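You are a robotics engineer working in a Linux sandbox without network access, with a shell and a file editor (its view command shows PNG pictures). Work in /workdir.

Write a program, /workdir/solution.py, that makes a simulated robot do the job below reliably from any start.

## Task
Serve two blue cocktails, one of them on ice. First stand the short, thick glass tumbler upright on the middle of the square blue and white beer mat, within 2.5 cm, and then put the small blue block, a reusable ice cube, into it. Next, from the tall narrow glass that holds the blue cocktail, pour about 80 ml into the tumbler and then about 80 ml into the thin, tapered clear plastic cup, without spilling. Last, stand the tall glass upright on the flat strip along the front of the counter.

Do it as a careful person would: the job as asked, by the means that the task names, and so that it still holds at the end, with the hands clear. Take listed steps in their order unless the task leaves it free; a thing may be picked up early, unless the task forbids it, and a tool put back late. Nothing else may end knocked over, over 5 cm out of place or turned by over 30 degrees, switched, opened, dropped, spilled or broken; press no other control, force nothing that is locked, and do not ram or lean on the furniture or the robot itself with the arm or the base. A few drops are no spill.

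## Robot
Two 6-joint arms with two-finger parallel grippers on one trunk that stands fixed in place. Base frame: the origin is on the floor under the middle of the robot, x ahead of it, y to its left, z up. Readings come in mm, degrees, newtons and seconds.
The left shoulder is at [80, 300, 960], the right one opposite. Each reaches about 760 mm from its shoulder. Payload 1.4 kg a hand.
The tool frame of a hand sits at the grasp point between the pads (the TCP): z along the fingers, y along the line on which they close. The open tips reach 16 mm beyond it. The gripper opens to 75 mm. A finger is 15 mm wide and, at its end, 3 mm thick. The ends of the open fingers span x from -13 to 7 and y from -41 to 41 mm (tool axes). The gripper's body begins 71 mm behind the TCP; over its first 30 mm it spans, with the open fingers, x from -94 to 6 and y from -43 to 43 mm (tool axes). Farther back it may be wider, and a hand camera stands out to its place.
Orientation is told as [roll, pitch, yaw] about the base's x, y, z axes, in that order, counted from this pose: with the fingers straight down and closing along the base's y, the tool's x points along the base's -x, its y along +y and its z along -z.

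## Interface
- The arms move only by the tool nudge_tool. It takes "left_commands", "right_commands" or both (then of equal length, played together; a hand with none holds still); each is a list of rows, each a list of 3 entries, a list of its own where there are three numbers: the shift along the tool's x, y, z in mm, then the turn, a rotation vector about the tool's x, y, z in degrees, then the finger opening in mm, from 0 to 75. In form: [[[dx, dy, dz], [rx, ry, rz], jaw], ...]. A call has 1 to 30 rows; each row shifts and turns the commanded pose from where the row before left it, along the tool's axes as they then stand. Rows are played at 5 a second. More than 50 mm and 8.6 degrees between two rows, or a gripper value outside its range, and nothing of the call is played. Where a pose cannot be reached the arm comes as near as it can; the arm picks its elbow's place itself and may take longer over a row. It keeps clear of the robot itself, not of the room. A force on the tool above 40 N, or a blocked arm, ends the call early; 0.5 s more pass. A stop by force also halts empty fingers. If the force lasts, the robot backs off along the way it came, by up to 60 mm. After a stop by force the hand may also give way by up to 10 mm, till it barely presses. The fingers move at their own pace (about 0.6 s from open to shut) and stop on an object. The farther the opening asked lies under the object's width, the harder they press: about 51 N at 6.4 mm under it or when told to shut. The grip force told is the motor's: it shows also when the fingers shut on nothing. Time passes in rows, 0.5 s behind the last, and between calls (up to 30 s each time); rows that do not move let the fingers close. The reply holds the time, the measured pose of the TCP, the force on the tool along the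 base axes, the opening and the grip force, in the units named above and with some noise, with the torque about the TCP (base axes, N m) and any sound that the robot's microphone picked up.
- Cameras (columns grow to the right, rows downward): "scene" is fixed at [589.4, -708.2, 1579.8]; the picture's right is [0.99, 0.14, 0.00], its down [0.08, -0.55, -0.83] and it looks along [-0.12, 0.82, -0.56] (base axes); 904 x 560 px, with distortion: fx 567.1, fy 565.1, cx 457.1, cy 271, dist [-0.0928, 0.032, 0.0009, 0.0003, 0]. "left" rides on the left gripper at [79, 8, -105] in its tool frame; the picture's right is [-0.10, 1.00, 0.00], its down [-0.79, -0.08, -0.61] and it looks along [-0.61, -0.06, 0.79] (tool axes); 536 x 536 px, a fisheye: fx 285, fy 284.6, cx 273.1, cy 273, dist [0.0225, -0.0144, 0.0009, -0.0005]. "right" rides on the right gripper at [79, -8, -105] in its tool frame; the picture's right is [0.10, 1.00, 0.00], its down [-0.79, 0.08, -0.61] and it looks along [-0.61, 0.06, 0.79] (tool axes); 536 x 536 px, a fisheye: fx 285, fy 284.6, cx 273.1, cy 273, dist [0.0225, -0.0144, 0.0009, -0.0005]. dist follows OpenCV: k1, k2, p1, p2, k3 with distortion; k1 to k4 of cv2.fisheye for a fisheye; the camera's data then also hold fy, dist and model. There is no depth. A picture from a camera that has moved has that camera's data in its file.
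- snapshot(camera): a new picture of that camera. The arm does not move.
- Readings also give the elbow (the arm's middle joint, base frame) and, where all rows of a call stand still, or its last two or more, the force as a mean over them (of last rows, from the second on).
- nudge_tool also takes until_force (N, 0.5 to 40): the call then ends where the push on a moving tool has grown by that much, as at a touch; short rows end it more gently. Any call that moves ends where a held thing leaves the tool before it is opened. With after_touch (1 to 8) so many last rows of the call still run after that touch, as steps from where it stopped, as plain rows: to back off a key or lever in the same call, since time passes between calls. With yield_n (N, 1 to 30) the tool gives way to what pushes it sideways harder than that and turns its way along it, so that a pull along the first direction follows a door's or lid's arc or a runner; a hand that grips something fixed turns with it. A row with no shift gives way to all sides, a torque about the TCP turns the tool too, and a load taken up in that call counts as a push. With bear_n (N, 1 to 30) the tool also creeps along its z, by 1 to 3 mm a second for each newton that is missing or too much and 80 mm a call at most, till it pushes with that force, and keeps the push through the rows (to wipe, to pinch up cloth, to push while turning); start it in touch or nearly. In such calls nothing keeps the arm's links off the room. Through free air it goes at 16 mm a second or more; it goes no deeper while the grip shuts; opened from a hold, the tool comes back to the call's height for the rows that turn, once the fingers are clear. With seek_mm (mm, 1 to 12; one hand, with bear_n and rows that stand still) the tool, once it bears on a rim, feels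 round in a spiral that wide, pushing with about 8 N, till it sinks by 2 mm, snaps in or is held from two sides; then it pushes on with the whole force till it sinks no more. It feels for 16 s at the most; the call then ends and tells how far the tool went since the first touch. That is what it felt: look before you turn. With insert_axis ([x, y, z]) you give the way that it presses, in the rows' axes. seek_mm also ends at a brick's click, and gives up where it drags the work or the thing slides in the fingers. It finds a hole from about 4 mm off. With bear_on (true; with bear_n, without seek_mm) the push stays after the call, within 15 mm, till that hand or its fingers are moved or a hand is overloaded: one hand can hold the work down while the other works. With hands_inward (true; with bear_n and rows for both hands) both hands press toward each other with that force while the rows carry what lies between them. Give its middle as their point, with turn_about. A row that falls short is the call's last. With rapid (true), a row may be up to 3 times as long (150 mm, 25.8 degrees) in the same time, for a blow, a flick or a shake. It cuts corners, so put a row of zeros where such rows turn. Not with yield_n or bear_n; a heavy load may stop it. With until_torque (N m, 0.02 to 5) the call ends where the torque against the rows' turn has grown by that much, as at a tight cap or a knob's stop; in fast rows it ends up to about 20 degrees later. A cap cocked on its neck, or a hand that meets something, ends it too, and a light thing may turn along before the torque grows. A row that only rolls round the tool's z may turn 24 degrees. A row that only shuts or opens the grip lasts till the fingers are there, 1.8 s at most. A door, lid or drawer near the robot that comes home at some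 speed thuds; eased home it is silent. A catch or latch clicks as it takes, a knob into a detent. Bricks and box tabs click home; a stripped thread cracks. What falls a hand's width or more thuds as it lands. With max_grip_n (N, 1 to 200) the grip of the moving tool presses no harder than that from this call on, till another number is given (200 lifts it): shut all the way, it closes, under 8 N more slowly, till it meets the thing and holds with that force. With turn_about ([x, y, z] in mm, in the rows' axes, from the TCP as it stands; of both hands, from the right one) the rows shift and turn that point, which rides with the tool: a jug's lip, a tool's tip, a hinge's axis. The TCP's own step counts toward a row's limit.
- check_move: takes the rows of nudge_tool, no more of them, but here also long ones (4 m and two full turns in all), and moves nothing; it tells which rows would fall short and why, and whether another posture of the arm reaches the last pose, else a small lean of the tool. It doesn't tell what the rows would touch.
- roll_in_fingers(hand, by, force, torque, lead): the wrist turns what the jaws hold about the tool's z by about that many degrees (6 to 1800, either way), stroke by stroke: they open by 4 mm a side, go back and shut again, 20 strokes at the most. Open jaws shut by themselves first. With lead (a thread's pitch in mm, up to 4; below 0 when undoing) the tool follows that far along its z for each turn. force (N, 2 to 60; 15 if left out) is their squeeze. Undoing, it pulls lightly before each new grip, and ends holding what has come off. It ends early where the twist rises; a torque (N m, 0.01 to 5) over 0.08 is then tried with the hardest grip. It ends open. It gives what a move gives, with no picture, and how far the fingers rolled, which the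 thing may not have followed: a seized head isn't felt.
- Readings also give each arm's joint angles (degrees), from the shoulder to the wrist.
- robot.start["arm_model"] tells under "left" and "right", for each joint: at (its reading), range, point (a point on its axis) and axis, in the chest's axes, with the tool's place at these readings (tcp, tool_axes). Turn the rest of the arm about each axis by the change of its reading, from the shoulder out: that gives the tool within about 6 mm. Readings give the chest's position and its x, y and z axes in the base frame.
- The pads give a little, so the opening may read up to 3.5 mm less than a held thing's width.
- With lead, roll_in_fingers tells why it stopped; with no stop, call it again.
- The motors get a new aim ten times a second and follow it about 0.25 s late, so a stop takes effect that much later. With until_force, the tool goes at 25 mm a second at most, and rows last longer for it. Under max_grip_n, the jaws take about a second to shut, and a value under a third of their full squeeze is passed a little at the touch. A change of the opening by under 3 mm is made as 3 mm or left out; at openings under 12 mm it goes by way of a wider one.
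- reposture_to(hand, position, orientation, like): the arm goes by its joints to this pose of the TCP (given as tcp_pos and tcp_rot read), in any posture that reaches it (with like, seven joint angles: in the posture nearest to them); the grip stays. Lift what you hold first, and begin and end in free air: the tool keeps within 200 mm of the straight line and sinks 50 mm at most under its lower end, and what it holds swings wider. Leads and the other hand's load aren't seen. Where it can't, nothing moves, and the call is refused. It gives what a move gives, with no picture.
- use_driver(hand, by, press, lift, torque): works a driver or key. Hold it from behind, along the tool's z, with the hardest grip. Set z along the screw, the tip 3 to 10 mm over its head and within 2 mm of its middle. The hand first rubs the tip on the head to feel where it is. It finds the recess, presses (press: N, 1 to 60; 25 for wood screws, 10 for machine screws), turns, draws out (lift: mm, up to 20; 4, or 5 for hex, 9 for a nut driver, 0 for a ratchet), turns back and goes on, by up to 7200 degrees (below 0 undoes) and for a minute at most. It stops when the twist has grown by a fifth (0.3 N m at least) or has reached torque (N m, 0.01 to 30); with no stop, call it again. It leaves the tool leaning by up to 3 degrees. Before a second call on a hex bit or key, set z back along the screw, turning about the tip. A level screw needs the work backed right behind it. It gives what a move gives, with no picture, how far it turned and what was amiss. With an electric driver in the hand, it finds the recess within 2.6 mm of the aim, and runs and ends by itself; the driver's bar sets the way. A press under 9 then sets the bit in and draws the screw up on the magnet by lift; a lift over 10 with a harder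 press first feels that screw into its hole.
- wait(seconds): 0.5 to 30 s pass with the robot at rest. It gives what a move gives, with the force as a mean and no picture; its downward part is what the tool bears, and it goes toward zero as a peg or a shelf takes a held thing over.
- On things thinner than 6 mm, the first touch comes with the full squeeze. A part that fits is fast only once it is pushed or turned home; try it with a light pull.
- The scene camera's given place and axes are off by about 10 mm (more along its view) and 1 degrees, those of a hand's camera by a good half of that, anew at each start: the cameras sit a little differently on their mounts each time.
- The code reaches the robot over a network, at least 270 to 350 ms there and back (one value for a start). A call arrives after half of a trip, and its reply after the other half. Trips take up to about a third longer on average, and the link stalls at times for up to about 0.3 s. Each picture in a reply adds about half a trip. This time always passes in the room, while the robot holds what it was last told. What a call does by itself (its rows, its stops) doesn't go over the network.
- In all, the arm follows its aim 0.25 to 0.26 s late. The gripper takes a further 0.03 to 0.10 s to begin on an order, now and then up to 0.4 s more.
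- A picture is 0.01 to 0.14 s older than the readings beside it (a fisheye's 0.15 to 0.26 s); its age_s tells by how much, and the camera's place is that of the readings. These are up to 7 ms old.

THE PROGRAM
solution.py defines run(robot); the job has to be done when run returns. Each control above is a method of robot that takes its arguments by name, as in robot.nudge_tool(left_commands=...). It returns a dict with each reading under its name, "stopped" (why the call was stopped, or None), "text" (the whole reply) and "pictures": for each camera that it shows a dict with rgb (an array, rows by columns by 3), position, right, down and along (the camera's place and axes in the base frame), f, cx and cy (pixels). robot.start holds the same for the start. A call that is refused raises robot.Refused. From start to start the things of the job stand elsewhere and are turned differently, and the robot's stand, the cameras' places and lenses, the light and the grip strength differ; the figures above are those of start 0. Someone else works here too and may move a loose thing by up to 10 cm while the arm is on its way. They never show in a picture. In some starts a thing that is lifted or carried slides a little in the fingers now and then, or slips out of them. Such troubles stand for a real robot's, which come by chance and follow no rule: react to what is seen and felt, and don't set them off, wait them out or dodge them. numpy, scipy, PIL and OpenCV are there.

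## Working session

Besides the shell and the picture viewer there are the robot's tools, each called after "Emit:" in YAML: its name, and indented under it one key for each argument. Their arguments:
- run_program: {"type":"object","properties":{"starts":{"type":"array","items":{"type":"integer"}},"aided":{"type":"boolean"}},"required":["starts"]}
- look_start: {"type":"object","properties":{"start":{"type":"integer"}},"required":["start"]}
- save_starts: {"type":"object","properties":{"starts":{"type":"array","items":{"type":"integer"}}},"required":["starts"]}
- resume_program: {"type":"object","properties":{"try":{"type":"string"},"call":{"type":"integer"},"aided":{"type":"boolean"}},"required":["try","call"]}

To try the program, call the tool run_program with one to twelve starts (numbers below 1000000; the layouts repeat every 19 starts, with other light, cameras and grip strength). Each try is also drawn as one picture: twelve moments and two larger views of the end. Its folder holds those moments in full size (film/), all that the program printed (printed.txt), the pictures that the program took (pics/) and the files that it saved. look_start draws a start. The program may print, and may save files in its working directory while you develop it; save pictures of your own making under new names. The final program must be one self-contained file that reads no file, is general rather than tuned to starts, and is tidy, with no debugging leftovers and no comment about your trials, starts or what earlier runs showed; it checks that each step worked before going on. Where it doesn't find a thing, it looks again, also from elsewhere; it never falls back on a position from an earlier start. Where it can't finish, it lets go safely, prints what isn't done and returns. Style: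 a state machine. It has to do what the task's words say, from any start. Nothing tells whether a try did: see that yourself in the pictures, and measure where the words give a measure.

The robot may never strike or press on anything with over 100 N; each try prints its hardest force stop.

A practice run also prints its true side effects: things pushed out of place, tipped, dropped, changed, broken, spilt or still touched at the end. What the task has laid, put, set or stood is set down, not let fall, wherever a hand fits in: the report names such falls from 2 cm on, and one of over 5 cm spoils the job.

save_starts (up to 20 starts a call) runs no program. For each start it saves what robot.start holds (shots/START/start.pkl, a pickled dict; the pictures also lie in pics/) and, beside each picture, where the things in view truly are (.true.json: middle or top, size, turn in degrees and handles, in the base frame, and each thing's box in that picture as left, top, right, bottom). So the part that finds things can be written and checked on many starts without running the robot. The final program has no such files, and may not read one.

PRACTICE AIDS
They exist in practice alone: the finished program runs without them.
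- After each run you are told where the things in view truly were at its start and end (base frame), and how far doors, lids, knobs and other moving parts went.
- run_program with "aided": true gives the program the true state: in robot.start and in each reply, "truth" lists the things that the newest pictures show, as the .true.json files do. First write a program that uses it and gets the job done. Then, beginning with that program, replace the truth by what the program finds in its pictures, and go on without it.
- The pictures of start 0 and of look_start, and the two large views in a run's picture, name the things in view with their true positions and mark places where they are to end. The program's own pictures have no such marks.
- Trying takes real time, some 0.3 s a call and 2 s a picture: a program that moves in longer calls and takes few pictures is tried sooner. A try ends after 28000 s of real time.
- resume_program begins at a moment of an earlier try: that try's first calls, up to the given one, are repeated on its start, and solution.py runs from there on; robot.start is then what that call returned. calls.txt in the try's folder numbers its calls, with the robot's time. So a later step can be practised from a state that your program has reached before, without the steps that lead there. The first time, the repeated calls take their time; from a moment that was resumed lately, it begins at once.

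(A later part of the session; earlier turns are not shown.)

```bash
cd /workdir && ls && wc -l src/* dev/* && cat src/a_head.py src/b_view.py src/c_shapes.py
```

```text
__pycache__
dev
pics
runs
shots
solution.py
src
start0
summ.py
    74 src/a_head.py
    90 src/b_view.py
   256 src/c_shapes.py
    54 src/d_fingers.py
    71 src/e_arm.py
   198 src/f_hand.py
   109 src/g_map.py
   204 src/h_plan.py
    33 src/i_level.py
   199 src/j_crew.py
   274 src/k_job.py
    41 dev/base0.py
    40 dev/bundle.py
    80 dev/cam.py
    76 dev/devlog.py
    21 dev/e1.py
    25 dev/e2.py
    41 dev/e3.py
    42 dev/e4.py
    11 dev/e5.py
    62 dev/fake.py
    57 dev/fingerfit.py
    39 dev/kin.py
     2 dev/mk.sh
    18 dev/mont.py
     4 dev/notes.sh
    22 dev/runv.py
    19 dev/tcup.py
    18 dev/tfit.py
    35 dev/thand.py
    24 dev/tplan.py
    47 dev/truepose.py
    13 dev/tscene.py
    26 dev/util.py
  2325 total
"""Serve two blue cocktails, one of them on ice. Lengths are in mm, angles in degrees."""
import copy
import itertools
from typing import NamedTuple

import cv2
import numpy as np
from scipy.linalg import block_diag
from scipy.spatial.transform import Rotation

UP = np.array([0.0, 0.0, 1.0])
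FINGERS_DOWN = np.diag([-1.0, 1.0, -1.0])
COUNTER = 900.0
WORK_AREA = np.array([[320.0, -650.0], [830.0, 650.0]])


class Setback(Exception):
    """A step did not go as planned."""


def turn(vector):
    """Rotation matrix for a rotation vector in degrees."""
    return cv2.Rodrigues(np.radians(np.asarray(vector, float)))[0]


def turn_vector(matrix):
    return Rotation.from_matrix(matrix).as_rotvec(degrees=True)


def heading(azimuth):
    a = np.radians(azimuth)
    return np.stack([np.cos(a), np.sin(a), np.zeros_like(a)], -1)


def bearing(vector):
    return np.degrees(np.arctan2(vector[..., 1], vector[..., 0]))


def flat_distance(a, b):
    return float(np.hypot(a[0] - b[0], a[1] - b[1]))


def at_height(point, z):
    return np.array([point[0], point[1], z], float)


def attitude(azimuth, pitch):
    """Tool axes with the fingers `pitch` off straight down, pointing towards `azimuth`."""
    azimuth, pitch = np.broadcast_arrays(np.asarray(azimuth, float), np.radians(pitch))
    ahead, sine, cosine = heading(azimuth), np.sin(pitch)[..., None], np.cos(pitch)[..., None]
    return np.stack([-cosine * ahead - sine * UP, heading(azimuth + 90), sine * ahead - cosine * UP], -1)


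def posed(points, position, axes):
    """Points given in a frame's axes, for one pose of that frame or for many."""
    return position[..., None, :] + points @ np.swapaxes(axes, -1, -2)


def combinations(*choices):
    """One flat array for each choice, together covering all their combinations."""
    return [part.ravel().astype(float) for part in np.meshgrid(*choices, indexing="ij")]


def unit(vectors):
    return vectors / (np.linalg.norm(vectors, axis=-1, keepdims=True) + 1e-12)


def dot(a, b):
    return np.sum(a * b, -1)


def across(vectors):
    """Unit normals of directions in a picture."""
    return unit(np.stack([-vectors[..., 1], vectors[..., 0]], -1))


# ---------------------------------------------------------------- pictures

def sample(image, pixels):
    """Bilinear values of a one-channel picture at an array of pixel positions."""
    grid = np.ascontiguousarray(pixels, np.float32).reshape(-1, pixels.shape[-2], 2)
    parts = [cv2.remap(image, grid[i:i + 30000], None, cv2.INTER_LINEAR, borderMode=cv2.BORDER_REPLICATE)
             for i in range(0, len(grid), 30000)]
    return np.concatenate(parts).reshape(pixels.shape[:-1])


class View:
    """One picture with its lens, its pose and the channels in which things are sought."""

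    def __init__(self, picture):
        self.position = np.array(picture["position"], float)
        u, _, vt = np.linalg.svd(np.array([picture["right"], picture["down"], picture["along"]], float).T)
        self.axes = u @ vt
        self.focal = np.array([picture["f"], picture.get("fy", picture["f"])], float)
        self.middle = np.array([picture["cx"], picture["cy"]], float)
        self.dist = np.array(picture.get("dist", np.zeros(5)), float)
        self.fisheye = picture.get("model") == "fisheye"
        self.tilt_play = 4.0 if self.fisheye else 0.5
        self.rgb = np.asarray(picture["rgb"])[..., :3].astype(np.float32)
        self.size = np.array(self.rgb.shape[1::-1])
        smooth = cv2.GaussianBlur(self.rgb, (0, 0), 0.6)
        red, green, blue = cv2.split(smooth)
        self.channels = {
            "dark": -np.log(smooth.mean(2) + 12),
            "bright": np.log(smooth.mean(2) + 12),
            "shade": -smooth.mean(2) / (np.percentile(smooth[::8, ::8], 75) + 1),
            "blue": (blue - red) / (blue + red + 25),
            "not red": -(red / (cv2.dilate(cv2.blur(red, (5, 5)), np.ones((15, 15))) + 20)) ** 2,
        }
        self.usable = np.zeros(self.rgb.shape[:2], np.uint8)
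        self.usable[3:-3, 3:-3] = 1
        if self.fisheye:
            lit = cv2.blur(self.rgb.max(2), (3, 3)) > 5
            rows, cols = np.indices(lit.shape)
            outer = np.hypot(cols - self.middle[0], rows - self.middle[1]) > 0.5 * self.size[0]
            self.usable[cv2.dilate((outer & ~lit).astype(np.uint8), np.ones((11, 11))) > 0] = 0

    def lens(self, points):
        """Pixels of points given in the camera's axes."""
        x, y, z = np.moveaxis(points, -1, 0)
        k = self.dist.tolist()
        if self.fisheye:
            r = np.hypot(x, y) + 1e-9
            t = np.arctan2(r, z)
            s = t * t
            gain = t * (1 + s * (k[0] + s * (k[1] + s * (k[2] + s * k[3])))) / r
            a, b = x * gain, y * gain
        else:
            z = np.maximum(z, 1.0)
            x, y = x / z, y / z
            s = np.minimum(x * x + y * y, 2.0)
            gain = 1 + s * (k[0] + s * (k[1] + s * k[4]))
            a = x * gain + 2 * k[2] * x * y + k[3] * (s + 2 * x * x)
            b = y * gain + k[2] * (s + 2 * y * y) + 2 * k[3] * x * y
        return np.stack([a, b], -1) * self.focal.astype(a.dtype) + self.middle.astype(a.dtype)

    def project(self, points):
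        return self.lens((points - self.position.astype(points.dtype)) @ self.axes.astype(points.dtype))

    def rays(self, pixels):
        """Unit directions, in the base frame, of the rays through pixels."""
        wanted = (np.asarray(pixels, float) - self.middle) / self.focal
        flat = wanted.copy()
        for _ in range(8):
            r = np.linalg.norm(flat, axis=-1, keepdims=True) + 1e-12
            if self.fisheye:
                ray = np.concatenate([flat / r * np.sin(r), np.cos(r)], -1)
            else:
                ray = np.concatenate([flat, np.ones_like(r)], -1)
            flat = flat + wanted - (self.lens(ray) - self.middle) / self.focal
        return unit(ray) @ self.axes.T

    def sees(self, pixels):
        index = np.clip(np.rint(pixels).astype(int), 0, self.size - 1)
        return self.usable[index[..., 1], index[..., 0]] > 0

    def hide(self, pixels, margin=4):
        """Marks the convex hull of some pixels as not to be used."""
        hull = cv2.convexHull(np.rint(np.clip(pixels, -2000, 2000)).astype(np.int32))
        cv2.fillConvexPoly(self.usable, hull, 0)
        cv2.polylines(self.usable, [hull], True, 0, 2 * margin)

    def pixel_size(self, point):
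        return float(np.linalg.norm(point - self.position) / self.focal[0])


# ---------------------------------------------------------------- shapes and their outlines

class Shape:
    """A thing standing on the counter. Its place is (x, y, z of its foot, yaw)."""

    channel = "dark"
    line_width = 0.0      # width of the line that is traced; 0 for a step edge
    contrast = 0.1        # a response of this size counts as clearly seen
    radius = height = foot = weight = 0.0
    lowest_view = 20.0    # the least angle from above at which its outline can be measured
    yaws, yaw_play = (0.0,), 0.001
    slack = 2.0           # pixels by which a searched place may miss the line

    def outline(self, eye):
        """Points and tangents of the outline, in the thing's own axes, seen from `eye`."""
        raise NotImplementedError

    def hull(self):
        """Points on an upright cylinder around the thing, in its own axes."""
        angles, heights = combinations(np.arange(12) * 30.0, np.linspace(0, self.height, 2 + int(self.height / 40)))
        return self.radius * heading(angles) + heights[:, None] * UP

    def flank(self, view, place):
        """Pixels from the middle of the traced line to its clear background."""
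        return 0.5 * self.line_width / view.pixel_size(place[:3] + self.height * UP) + 1.6 if self.line_width else 1.0

    def response(self, before, here, after):
        return here - (before + after) / 2 if self.line_width else before - after

    def clearness(self, before, here, after):
        strength = here - np.maximum(before, after) if self.line_width else before - after
        return np.clip(strength / self.contrast, 0, 1)

    def reaches(self, view, place):
        """How far to look for the outline in each round of a fit, in pixels."""
        return (8, 5, 3, 2, 1.5) if view.fisheye else (3, 2, 1.5)

    def scores(self, view, places):
        return line_scores(view, self, places, self.slack)

    def candidates(self, view, region, heights, count=5):
        """The most promising and mutually distinct places in a region."""
        step = 1.6 * self.slack * view.pixel_size(at_height(region.mean(0), heights[0] + self.height))
        places = np.stack(combinations(*(np.arange(*span, step) for span in region.T), heights, self.yaws), 1)
        places = places[view.sees(view.project(places[:, :3] + self.height * UP))]
        if not len(places):
            return []
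        scores, best = self.scores(view, places), []
        for _ in range(count):
            best.append(places[np.argmax(scores)])
            scores[np.linalg.norm(places[:, :3] - best[-1][:3], axis=1) < 9] = -1
        return best


class Vessel(Shape):
    """A glass or cup, recognised by the dark ring of its rim."""

    def __init__(self, radius, height, ring, line_width, contrast, foot=0.0, weight=0.0):
        self.radius, self.height, self.ring, self.foot, self.weight = radius, height, ring, foot, weight
        self.line_width, self.contrast = line_width, contrast

    def outline(self, eye, count=72):
        angles = np.arange(count) * 360.0 / count
        return self.ring * heading(angles) + (self.height - 0.5) * UP, heading(angles + 90)


class Cup(Vessel):
    """The plastic cup. Its thin rim shows dark or bright, and it may stand in the bright collar of a carrier."""

    slack = 0.8

    def __init__(self):
        super().__init__(radius=41.0, height=75.0, ring=41.0, line_width=1.2, contrast=0.05, foot=-5.0)
        self.collar = Vessel(radius=34.0, height=4.0, ring=33.5, line_width=4.0, contrast=0.05)
        self.collar.channel = "bright"

    def response(self, before, here, after):
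        return np.abs(here - (before + after) / 2)

    def clearness(self, before, here, after):
        strength = np.maximum(here - np.maximum(before, after), 0.7 * (np.minimum(before, after) - here))
        return np.clip(strength / self.contrast, 0, 1)

    def scores(self, view, places):
        return line_scores(view, self, places, self.slack) + 0.5 * line_scores(view, self.collar, places, 1.5)


class Mat(Shape):
    """The beer mat, recognised by its printed blue frame."""

    channel, line_width, contrast = "blue", 5.0, 0.12
    radius, height, frame = 66.0, 2.0, 39.3
    yaws, yaw_play, slack = np.arange(8) * 11.25, 30.0, 3.5

    def outline(self, eye):
        out = heading(np.repeat(np.arange(4) * 90.0, 12))
        along = np.cross(UP, out)
        return self.frame * out + np.tile(np.linspace(-31, 31, 12), 4)[:, None] * along + self.height * UP, along


class Cube(Shape):
    """The ice cube, recognised by its blue silhouette."""

    channel, contrast = "not red", 0.12
    radius, height, half, rounding = 32.0, 45.0, 22.5, 2.3
    yaw_play, weight, lowest_view = 30.0, 0.8, 10.0

    def outline(self, eye):
        middle, core = self.half * UP, self.half - self.rounding
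        points, tangents = [], []
        for i, j in itertools.combinations(range(3), 2):
            for a, b in itertools.product((-1, 1), repeat=2):
                first, second = a * np.eye(3)[i], b * np.eye(3)[j]
                facing = [(eye - middle) @ n > self.half for n in (first, second)]
                if facing[0] == facing[1]:
                    continue
                along, edge = np.cross(first, second), middle + core * (first + second)
                out = unit(np.cross(along, edge - eye))
                if out @ (first + second) < 0:
                    along, out = -along, -out
                points.append(edge + self.rounding * out + np.linspace(-18, 18, 12)[:, None] * along)
                tangents.append(np.tile(-along, (12, 1)))
        return np.concatenate(points), np.concatenate(tangents)

    def candidates(self, view, region, heights, count=3):
        """Places under the blue patches that are nearest in size to the cube, each at several yaws."""
        blue = cv2.morphologyEx((view.channels["blue"] > 0.17) * view.usable, cv2.MORPH_OPEN, np.ones((7, 7)))
        _, _, stats, middles = cv2.connectedComponentsWithStats(blue)
        patches = []
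        for area, ray in zip(stats[1:, 4], view.rays(middles[1:])):
            middle = view.position + ray * (heights.mean() + self.half - view.position[2]) / ray[2]
            misfit = abs(np.log(area * view.pixel_size(middle) ** 2 / 3000))
            if ray[2] < 0 and misfit < 1.2 and np.all((region[0] < middle[:2]) & (middle[:2] < region[1])):
                patches.append((misfit, *middle))
        return [np.array([x, y, z - self.half, yaw]) for _, x, y, z in sorted(patches)[:count] for yaw in (0, 30, 60)]

    def hull(self):
        return np.stack(combinations(*[np.linspace(-self.half, self.half, 3)] * 3), 1) + self.half * UP

    def reaches(self, view, place):
        return (14, 8, 4, 2, 1.5) if view.fisheye else (5, 3, 2, 1.5)


TUMBLER = Vessel(radius=40.0, height=92.0, ring=38.8, line_width=2.8, contrast=0.15, weight=2.6)
GLASS = Vessel(radius=32.0, height=150.0, ring=31.0, line_width=2.0, contrast=0.15, weight=5.2)
CUP, MAT, CUBE = Cup(), Mat(), Cube()
SHAPES = {"mat": MAT, "cube": CUBE, "glass": GLASS, "tumbler": TUMBLER, "cup": CUP}


def trace(view, shape, pixels, normals, reach, flank):
    """For each outline point: the offset along its normal to the best line or edge, and how clear that is."""
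    side = int(round(2 * flank))
    steps = np.arange(-int(2 * reach) - 2 * side - 1, int(2 * reach) + 2 * side + 2) / 2
    path = pixels[:, None] + steps[None, :, None] * normals[:, None]
    profile = sum(sample(view.channels[shape.channel], path + k * across(normals)[:, None]) for k in (-1, 0, 1)) / 3
    triple, steps = (profile[:, :-2 * side], profile[:, side:-side], profile[:, 2 * side:]), steps[side:-side]
    response, clearness = shape.response(*triple), shape.clearness(*triple)
    merit = response * (0.3 + clearness) * (1 - 0.3 * (steps / (reach + 1)) ** 2)
    best = np.arange(len(pixels)), side + np.argmax(merit[:, side:-side], 1)
    near = np.abs(steps - steps[best[1], None]) <= side / 2 + 0.5
    mass = near * (np.maximum(response - 0.4 * response[best][:, None], 0) + 1e-9)
    return mass @ steps / mass.sum(1), clearness[best] * view.sees(pixels)


def solve(residuals, start, weights, spread, centre, scale):
    """Robust least squares; each unknown is also drawn to `centre`. Returns the unknowns and their covariance."""
    x = np.array(start, float)
    for _ in range(4):
        r = residuals(x)
        slope = np.stack([(residuals(x + 0.01 * e) - r) / 0.01 for e in np.eye(len(x))], 1)
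        w = weights / (1 + (r / scale) ** 2) ** 2 / scale ** 2
        covariance = np.linalg.inv(slope.T @ (slope * w[:, None]) + np.diag(spread ** -2.0))
        x -= covariance @ (slope.T @ (w * r) + (x - centre) * spread ** -2.0)
    return x, covariance


class Sighting(NamedTuple):
    place: np.ndarray        # x, y, z of the foot, yaw
    tilt: np.ndarray         # seeming tilt about x and y
    covariance: np.ndarray   # of x, y, z and the tilt
    score: float             # share of the visible outline that was found


def fit(view, shape, place, reaches):
    """Fits a shape's outline to a picture. It may seem raised and tilted, as from a camera whose pose is off."""
    x = np.r_[place, 0.0, 0.0]
    centre, spread = x.copy(), np.array([50, 50, 20, shape.yaw_play, view.tilt_play, view.tilt_play], float)
    hub = shape.height * UP

    def frame(x):
        return turn([x[4], x[5], 0]) @ turn([0, 0, x[3]])

    def pixels_for(local, x):
        return view.project((local - hub) @ frame(x).T + hub + x[:3])

    for reach in reaches:
        local, tangents = shape.outline((view.position - x[:3] - hub) @ frame(x) + hub)
        pixels = pixels_for(local, x)
        normals = across(pixels_for(local + 0.1 * tangents, x) - pixels)
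        offsets, weights = trace(view, shape, pixels, normals, reach, shape.flank(view, x))
        targets = pixels + offsets[:, None] * normals

        def residuals(x):
            return dot(pixels_for(local, x) - targets, normals)

        x, covariance = solve(residuals, x, weights, spread, centre, 0.5 + 0.3 * reach)
    visible = max(np.sum(view.sees(pixels)), 0.7 * len(pixels))
    score = np.sum(weights * (np.abs(residuals(x)) < 1.0)) / visible
    return Sighting(x[:4], x[4:], np.delete(np.delete(covariance, 3, 0), 3, 1), float(score))


def line_maps(view, shape, flank, slack, window):
    """How clearly a line runs through each pixel of a window, for twelve directions."""
    (left, top), (right, bottom) = window
    image = view.channels[shape.channel][top:bottom, left:right]
    maps = []

    def shifted(picture, by):
        return cv2.warpAffine(picture, np.float32([[1, 0, by[0]], [0, 1, by[1]]]), picture.shape[::-1],
                              borderMode=cv2.BORDER_REPLICATE)

    for normal in heading(np.arange(12) * 15.0)[:, :2]:
        along = 1.3 * np.array([normal[1], -normal[0]])
        smooth = (image + shifted(image, along) + shifted(image, -along)) / 3
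        ridge = shape.clearness(shifted(smooth, -flank * normal), smooth, shifted(smooth, flank * normal))
        maps.append(np.max([shifted(ridge, k * normal) for k in np.linspace(-slack, slack, 2 * int(slack) + 3)], 0))
    return np.stack(maps) * view.usable[top:bottom, left:right]


def line_scores(view, shape, places, slack):
    """How much of a shape that is drawn in lines shows at each of many places."""
    local, tangents = (part[::2].astype(np.float32) for part in shape.outline(None))
    forward, left = (heading(places[:, 3:] + k).astype(np.float32) for k in (0, 90))
    pixels = view.project(places[:, None, :3].astype(np.float32) + local[:, :1] * forward + local[:, 1:2] * left
                          + local[:, 2:] * UP.astype(np.float32))
    along = np.roll(pixels, -1, 1) - np.roll(pixels, 1, 1)
    direction = np.rint(np.degrees(np.arctan2(along[..., 0], -along[..., 1])) / 15).astype(int) % 12
    index = np.clip(np.rint(pixels).astype(int), 0, view.size - 1)
    window = np.maximum(index.min((0, 1)) - 8, 0), np.minimum(index.max((0, 1)) + 8, view.size)
    maps = line_maps(view, shape, shape.flank(view, np.median(places, 0)), slack, window)
    index -= window[0]
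    return maps[direction, index[..., 1], index[..., 0]].mean(1)


def find(view, shape, region, lifts, leeway):
    """Sightings of an upright shape within a region ((x, y) to (x, y)), the best first.

    It is sought at the given `lifts` above its true height, and may turn out to seem `leeway` above or below it.
    """
    level = COUNTER + shape.foot
    places = shape.candidates(view, np.array(region, float), level + np.array(lifts, float))
    sightings = [fit(view, shape, place, shape.reaches(view, place)) for place in places]
    return sorted((s for s in sightings if abs(s.place[2] - level) < leeway and np.hypot(*s.tilt) < 11),
                  key=lambda s: 0.15 * abs(s.place[2] - level) / leeway - s.score)
```

```bash
cd /workdir && cat src/d_fingers.py src/e_arm.py src/f_hand.py
```

```text
# ---------------------------------------------------------------- the gripper's own shape

# The outline of one finger as its camera sees it: x, y from the pad, z in tool axes.
FINGER_EDGE = np.array([[6, 21.7, -45], [6, 7.4, -10.8], [6, 2.7, 16], [6, 0, 16], [-6.7, 0, 16], [-35.8, 0, -25]])
FINGER = np.array([[x, y, z] for z, wide, thick in ((16, -7, 3), (2, -17, 5.5), (-11, -26, 7.5), (-25, -42, 13),
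                                                    (-48, -90, 23), (-71, -94, 25))
                   for x in (6, (6 + wide) / 2, wide) for y in (0, thick)], float)
PALM = np.stack(combinations(np.linspace(-94, 8, 5), np.linspace(-48, 48, 5), (-62, -101)), 1)
# Balls (x, y, z, radius) around the gripper's motor, the camera and the camera's bracket.
BALLS = np.array([[-44, 0, -120, 40], [-44, 0, -160, 42], [79, 0, -105, 18], [50, 0, -117, 14], [20, 0, -128, 14]], float)
MIRROR = np.array([1, -1, 1])


class Silhouette(Shape):
    channel, contrast = "shade", 0.25


def both_fingers(points, opening):
    points = points + [0, opening / 2, 0]
    return np.concatenate([points, points * MIRROR])


def find_mount(view, opening):
    """How a hand's camera is shifted and turned on its mount, from the fingers in a view posed in tool axes.

    Also returns the share of the fingers' outline that was found.
    """
    counts = (10, 6, 2, 4, 10)
    edges = list(zip(FINGER_EDGE, FINGER_EDGE[1:], counts))
    points = both_fingers(np.concatenate([np.linspace(a, b, n + 2)[1:-1] for a, b, n in edges]), opening)
    tangents = np.concatenate([np.tile(unit(b - a), (n, 1)) for a, b, n in edges])
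    tangents = np.concatenate([tangents, -tangents * MIRROR])

    def pixels_for(x, points=points):
        return view.lens((points - view.position - x[:3]) @ view.axes @ turn(x[3:]))

    x = np.zeros(6)
    normals = across(pixels_for(x, points + 0.1 * tangents) - pixels_for(x))
    shifts = np.stack(combinations(*[np.arange(-16, 16.1, 2)] * 3), 1)
    pixels, dark = view.lens((points - view.position - shifts[:, None]) @ view.axes), view.channels["dark"]
    steps = sample(dark, pixels - 2.5 * normals) - sample(dark, pixels + 2.5 * normals)
    x[:3] = shifts[np.argmax(np.clip(steps, -0.5, 0.5).mean(1))]
    for reach in (5, 3, 2):
        pixels = pixels_for(x)
        offsets, weights = trace(view, Silhouette(), pixels, normals, reach, 1.0)
        targets = pixels + offsets[:, None] * normals

        def residuals(x):
            return dot(pixels_for(x) - targets, normals)

        x, _ = solve(residuals, x, weights, np.array([6, 6, 6, 0.4, 0.4, 0.4]), np.zeros(6), 0.5 + 0.3 * reach)
    return x[:3], turn(x[3:]), float(np.mean(weights * (np.abs(residuals(x)) < 1.0)))


# ---------------------------------------------------------------- arms

class Arm:
    """Closed-form kinematics of one arm, for many tool poses at once."""

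    STIFFNESS = np.array([80.0, 80.0, 80.0, 40.0, 10.0, 10.0]) * 1000   # N mm per radian, of each joint

    def __init__(self, model, chest, side):
        joints = [i for i, axis in enumerate(model["axis"]) if np.any(axis)]
        points, axes = np.array(model["point"])[joints] + chest, np.array(model["axis"])[joints]
        wrist = points[4] + axes[4] * ((points[5] - points[4]) @ axes[4])
        tcp, tool = np.array(model["tcp"]) + chest, np.array(model["tool_axes"]).T
        self.side = side
        self.base = at_height(points[0], points[1][2])
        self.links = np.linalg.norm(np.diff([self.base, points[1], points[2], points[3], wrist], axis=0), axis=1)
        self.wrist = (wrist - tcp) @ tool
        self.limits = np.array(model["range"], float)[joints]
        self.zero = np.zeros(6)
        self.zero = np.array(model["at"])[joints] - self.posture(tcp, tool)[0]
        self.limits[2, 0] = self.zero[2] + 12   # keeps the elbow from straightening

    def posture(self, position, axes):
        """Joint angles, points on the joints' axes, and those axes. Too far a pose gives a stretched arm."""
        offset, upper, fore, drop = self.links
        wrist = position + axes @ self.wrist
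        out = unit((wrist - self.base) * [1, 1, 0])
        left, finger, closing = np.cross(UP, out), axes[..., 2], axes[..., 1]
        down = unit(finger - left * dot(finger, left)[..., None])
        shoulder, bend = self.base + offset * out, wrist - drop * down
        span = np.linalg.norm(bend - shoulder, axis=-1)

        def from_vertical(vector):
            return np.arctan2(dot(vector, out), vector[..., 2]) % (2 * np.pi)

        def corner(a, b, opposite):
            return np.arccos(np.clip((a * a + b * b - opposite * opposite) / (2 * a * b), -1, 1))

        lean, flex = from_vertical(bend - shoulder) - corner(upper, span, fore), np.pi - corner(upper, fore, span)
        elbow = shoulder + upper * (np.sin(lean)[..., None] * out + np.cos(lean)[..., None] * UP)
        hinge = np.cross(down, left)
        angles = np.degrees(np.stack([
            -self.side * np.arctan2(out[..., 1], out[..., 0]), lean, flex, from_vertical(down) - lean - flex,
            self.side * np.arcsin(np.clip(dot(finger, left), -1, 1)),
            -self.side * np.arctan2(dot(closing, hinge), dot(closing, np.cross(hinge, finger)))], -1))
        points = np.stack([self.base + 0 * wrist, shoulder, elbow, bend, wrist, wrist], -2)
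        lines = np.stack([-self.side * UP + 0 * wrist, left, left, left, self.side * hinge, -self.side * finger], -2)
        return angles + self.zero, points, lines

    def ease(self, angles):
        """How far joint angles lie inside the arm's range; below 0 they are out of reach."""
        return np.minimum(angles - self.limits[:, 0], self.limits[:, 1] - angles).min(-1)

    def pose(self, angles):
        """Position and axes of the tool at these joint angles."""
        offset, upper, fore, drop = self.links
        swing, lean, flex, bend, fold, roll = np.moveaxis(np.radians(angles - self.zero)[..., None], -2, 0)
        out = heading(-self.side * np.degrees(swing[..., 0]))
        left = np.cross(UP, out)
        first, second, down = (np.sin(a) * out + np.cos(a) * UP for a in (lean, lean + flex, lean + flex + bend))
        finger, hinge = np.cos(fold) * down + np.sin(self.side * fold) * left, np.cross(down, left)
        closing = np.cos(roll) * np.cross(hinge, finger) - np.sin(self.side * roll) * hinge
        axes = np.stack([np.cross(closing, finger), closing, finger], -1)
        return self.base + offset * out + upper * first + fore * second + drop * down - axes @ self.wrist, axes

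    def give(self, position, axes, weight, centre):
        """How far each joint gives way under a weight (N) that hangs at `centre` (tool axes)."""
        _, points, lines = self.posture(position, axes)
        levers = np.cross(lines, (position + axes @ centre)[..., None, :] - points)[..., 2]
        return np.degrees(-np.asarray(weight)[..., None] * levers / self.STIFFNESS)


# ---------------------------------------------------------------- hands

def blend(poses, marks, at):
    """Poses in between a list of poses that are reached at the given marks."""
    positions, axes = (np.array(part) for part in zip(*poses))
    leg = np.clip(np.searchsorted(marks, at) - 1, 0, len(poses) - 2)
    share = ((at - marks[leg]) / (marks[leg + 1] - marks[leg]))[:, None]
    turns = Rotation.from_matrix(np.swapaxes(axes[:-1], 1, 2) @ axes[1:]).as_rotvec()
    return (positions[leg] + share * (positions[leg + 1] - positions[leg]),
            axes[leg] @ Rotation.from_rotvec(share * turns[leg]).as_matrix())


def timing(poses, speed, rate):
    """When each of a list of poses is reached, at `speed` mm and `rate` degrees a unit of time."""
    legs = [max(np.linalg.norm(b[0] - a[0]) / speed, np.linalg.norm(turn_vector(a[1].T @ b[1])) / rate, 1e-6)
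            for a, b in zip(poses, poses[1:])]
    return np.r_[0, np.cumsum(legs)]


def raised(pose, by):
    return pose[0] + by * UP, pose[1]


class Load(NamedTuple):
    """A thing in the fingers."""
    name: str
    foot: np.ndarray   # the middle of its foot, in tool axes
    axes: np.ndarray   # its own axes, in tool axes
    pitch: float       # the tool's pitch at which it is about upright
    width: float       # the opening as read on it

    def hull(self):
        return posed(SHAPES[self.name].hull(), self.foot, self.axes)

    def centre(self):
        return self.foot + 0.36 * SHAPES[self.name].height * self.axes[:, 2]


class Hand:
    """One arm with its gripper and camera. Poses are true ones; the arm's flaws are made up for in here.

    Its offsets are the true joint angles less the read ones, followed by a shift of the whole arm.
    """

    ROW = 0.2   # seconds
    doubt = np.diag([1.0, 1.0, 1.2, 3.0, 3.0, 2.5, 5.0, 5.0, 4.0]) ** 2
    noise = np.array([1.5, 1.5, 0.6])

    def __init__(self, robot, name, side):
        self.robot, self.name, self.side, self.reading = robot, name, side, robot.start
        self.arm = Arm(robot.start["arm_model"][name], np.array(robot.start["chest position"]), side)
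        self.offsets = np.zeros(9)
        self.trim = np.zeros(6)   # joint angles that are added to the command against friction
        self.load, self.weight, self.centre = None, 0.0, np.zeros(3)
        self.opening = 75.0
        self.aim = self.command = position, axes = self.read_pose()
        self.blank = view = View(robot.start["pictures"][name])
        self.stated_mount = self.mount = (view.position - position) @ axes, axes.T @ view.axes

    # -- where it is

    def read_pose(self):
        rotation = Rotation.from_euler("xyz", self.reading[self.name + "_tcp_rot"], degrees=True)
        return np.array(self.reading[self.name + "_tcp_pos"], float), rotation.as_matrix() @ FINGERS_DOWN

    def true_pose(self, read, offsets):
        position, axes = self.arm.pose(self.arm.posture(*read)[0] + offsets[:6])
        return position + offsets[6:], axes

    def pose(self):
        return self.true_pose(self.read_pose(), self.offsets)

    def angles(self, positions, axes):
        """The joint angles that are read at true poses."""
        return self.arm.posture(positions - self.offsets[6:], axes)[0] - self.offsets[:6]

    def correct(self, offsets):
        self.aim = self.true_pose(self.arm.pose(self.angles(*self.aim)), offsets)
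        self.offsets = offsets

    def width(self):
        return self.reading[self.name + "_grip_width"]

    def error(self):
        """Shift and turn from where the tool is to where it should be."""
        position, axes = self.pose()
        return self.aim[0] - position, turn_vector(self.aim[1] @ axes.T)

    # -- what it can do

    def ease(self, positions, axes, load):
        angles = self.angles(positions, axes)
        if load:
            angles = angles - self.arm.give(positions, axes, SHAPES[load.name].weight, load.centre())
        return self.arm.ease(angles)

    def body(self, positions, axes, opening):
        """Middles and radii of balls that stand for the gripper and the forearm, at many poses."""
        points = np.concatenate([both_fingers(FINGER, opening), PALM])
        joints = self.arm.posture(positions, axes)[1]
        elbow, bend = joints[..., 2:3, :], joints[..., 3:4, :]
        forearm = elbow + np.linspace(0, 1, 5)[:, None] * (bend - elbow)
        middles = np.concatenate([posed(np.concatenate([points, BALLS[:, :3]]), positions, axes), forearm], -2)
        return middles, np.r_[np.zeros(len(points)), BALLS[:, 3], np.full(5, 45.0)]

    # -- moving

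    def commands(self, positions, axes, weights, trims):
        return self.arm.pose(self.angles(positions, axes) + trims
                             - self.arm.give(positions, axes, weights, self.centre))

    def play(self, positions, axes):
        rows = []
        for position, frame in zip(positions, axes):
            last, last_frame = self.command
            rows.append([((position - last) @ last_frame).tolist(), turn_vector(last_frame.T @ frame).tolist(),
                         float(self.opening)])
            self.command = position, frame
        self.reading = self.robot.nudge_tool(**{self.name + "_commands": rows})
        trouble = self.reading["stopped"] or next((key for key in self.reading if "out of reach" in key), None)
        if trouble:
            self.aim, self.trim = self.pose(), np.zeros(6)
            self.command = self.commands(*self.aim, self.weight, self.trim)
            raise Setback(f"the {self.name} hand was stopped: {trouble}")

    def move(self, poses, speed=150.0, rate=30.0, weight=None, trim=None):
        """Goes smoothly through poses while the borne weight and the trim change to the given ones."""
        poses = [self.aim, *poses]
        marks = timing(poses, speed * self.ROW, rate * self.ROW)
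        weights = np.array([self.weight, self.weight if weight is None else weight])
        trims = np.array([self.trim, self.trim if trim is None else trim])
        length = max(marks[-1] + np.abs(trims[1] - trims[0]).max() / 2 + abs(weights[1] - weights[0]), 1.0)
        calls = int(np.ceil(length / 26))
        count = int(np.ceil(length / calls)) + 3
        paces = np.minimum(np.minimum(np.arange(count), np.arange(count)[::-1]) + 1, 4.0)
        for call in range(calls):
            shares = (call + np.cumsum(paces) / paces.sum()) / calls
            positions, axes = blend(poses, marks, shares * marks[-1])
            weight, trim = np.interp(shares, [0, 1], weights), trims[0] + shares[:, None] * (trims[1] - trims[0])
            self.play(*self.commands(positions, axes, weight, trim))
            self.aim, self.weight, self.trim = (positions[-1], axes[-1]), weight[-1], trim[-1]

    def settle(self, shift=2.0, angle=1.5, tries=3):
        """Trims the command till the tool is at its aim."""
        for _ in range(tries):
            off, turned = self.error()
            if np.linalg.norm(off) < shift and np.linalg.norm(turned) < angle:
                break
            lag = self.angles(*self.aim) - self.angles(*self.pose())
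            self.move([self.aim], trim=np.clip(self.trim + lag, -6, 6))

    def grip(self, opening):
        self.opening = opening
        self.play([self.command[0]], [self.command[1]])
        return self.width()

    # -- looking

    def camera(self, view, offsets):
        position, axes = self.true_pose(view.read_pose, offsets)
        return position + axes @ self.mount[0], axes @ self.mount[1]

    def pixels(self, points):
        """Where points given in tool axes show in the hand's pictures."""
        return self.blank.lens((points - self.mount[0]) @ self.mount[1])

    def masked(self, view, opening, load):
        """A copy of a view of this hand's camera in which the gripper and a load are left out."""
        view = copy.copy(view)
        view.usable = self.blank.usable.copy()
        parts = np.split(both_fingers(FINGER, opening), 2) + [PALM] + ([load.hull()] if load else [])
        for part in parts:
            view.hide(self.pixels(part))
        return view

    def look(self):
        """A new view from the hand's camera."""
        view = View(self.robot.snapshot(camera=self.name)["pictures"][self.name])
        axes = view.axes @ self.stated_mount[1].T
        view.eye, view.read_pose = self, (view.position - axes @ self.stated_mount[0], axes)
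        view.position, view.axes = self.camera(view, self.offsets)
        return self.masked(view, self.width(), self.load)

    def in_tool_axes(self, view):
        """A copy of a view of this hand's camera that is posed in tool axes and has nothing left out."""
        view = copy.copy(view)
        (view.position, view.axes), view.usable = self.mount, self.blank.usable.copy()
        return view

    def calibrate(self):
        """Finds how the camera sits on its mount. Returns whether the fingers showed well enough."""
        self.mount = self.stated_mount
        shift, twist, score = find_mount(self.in_tool_axes(self.look()), self.width())
        if score > 0.5:
            self.mount = self.mount[0] + shift, self.mount[1] @ twist
        return score > 0.5
```

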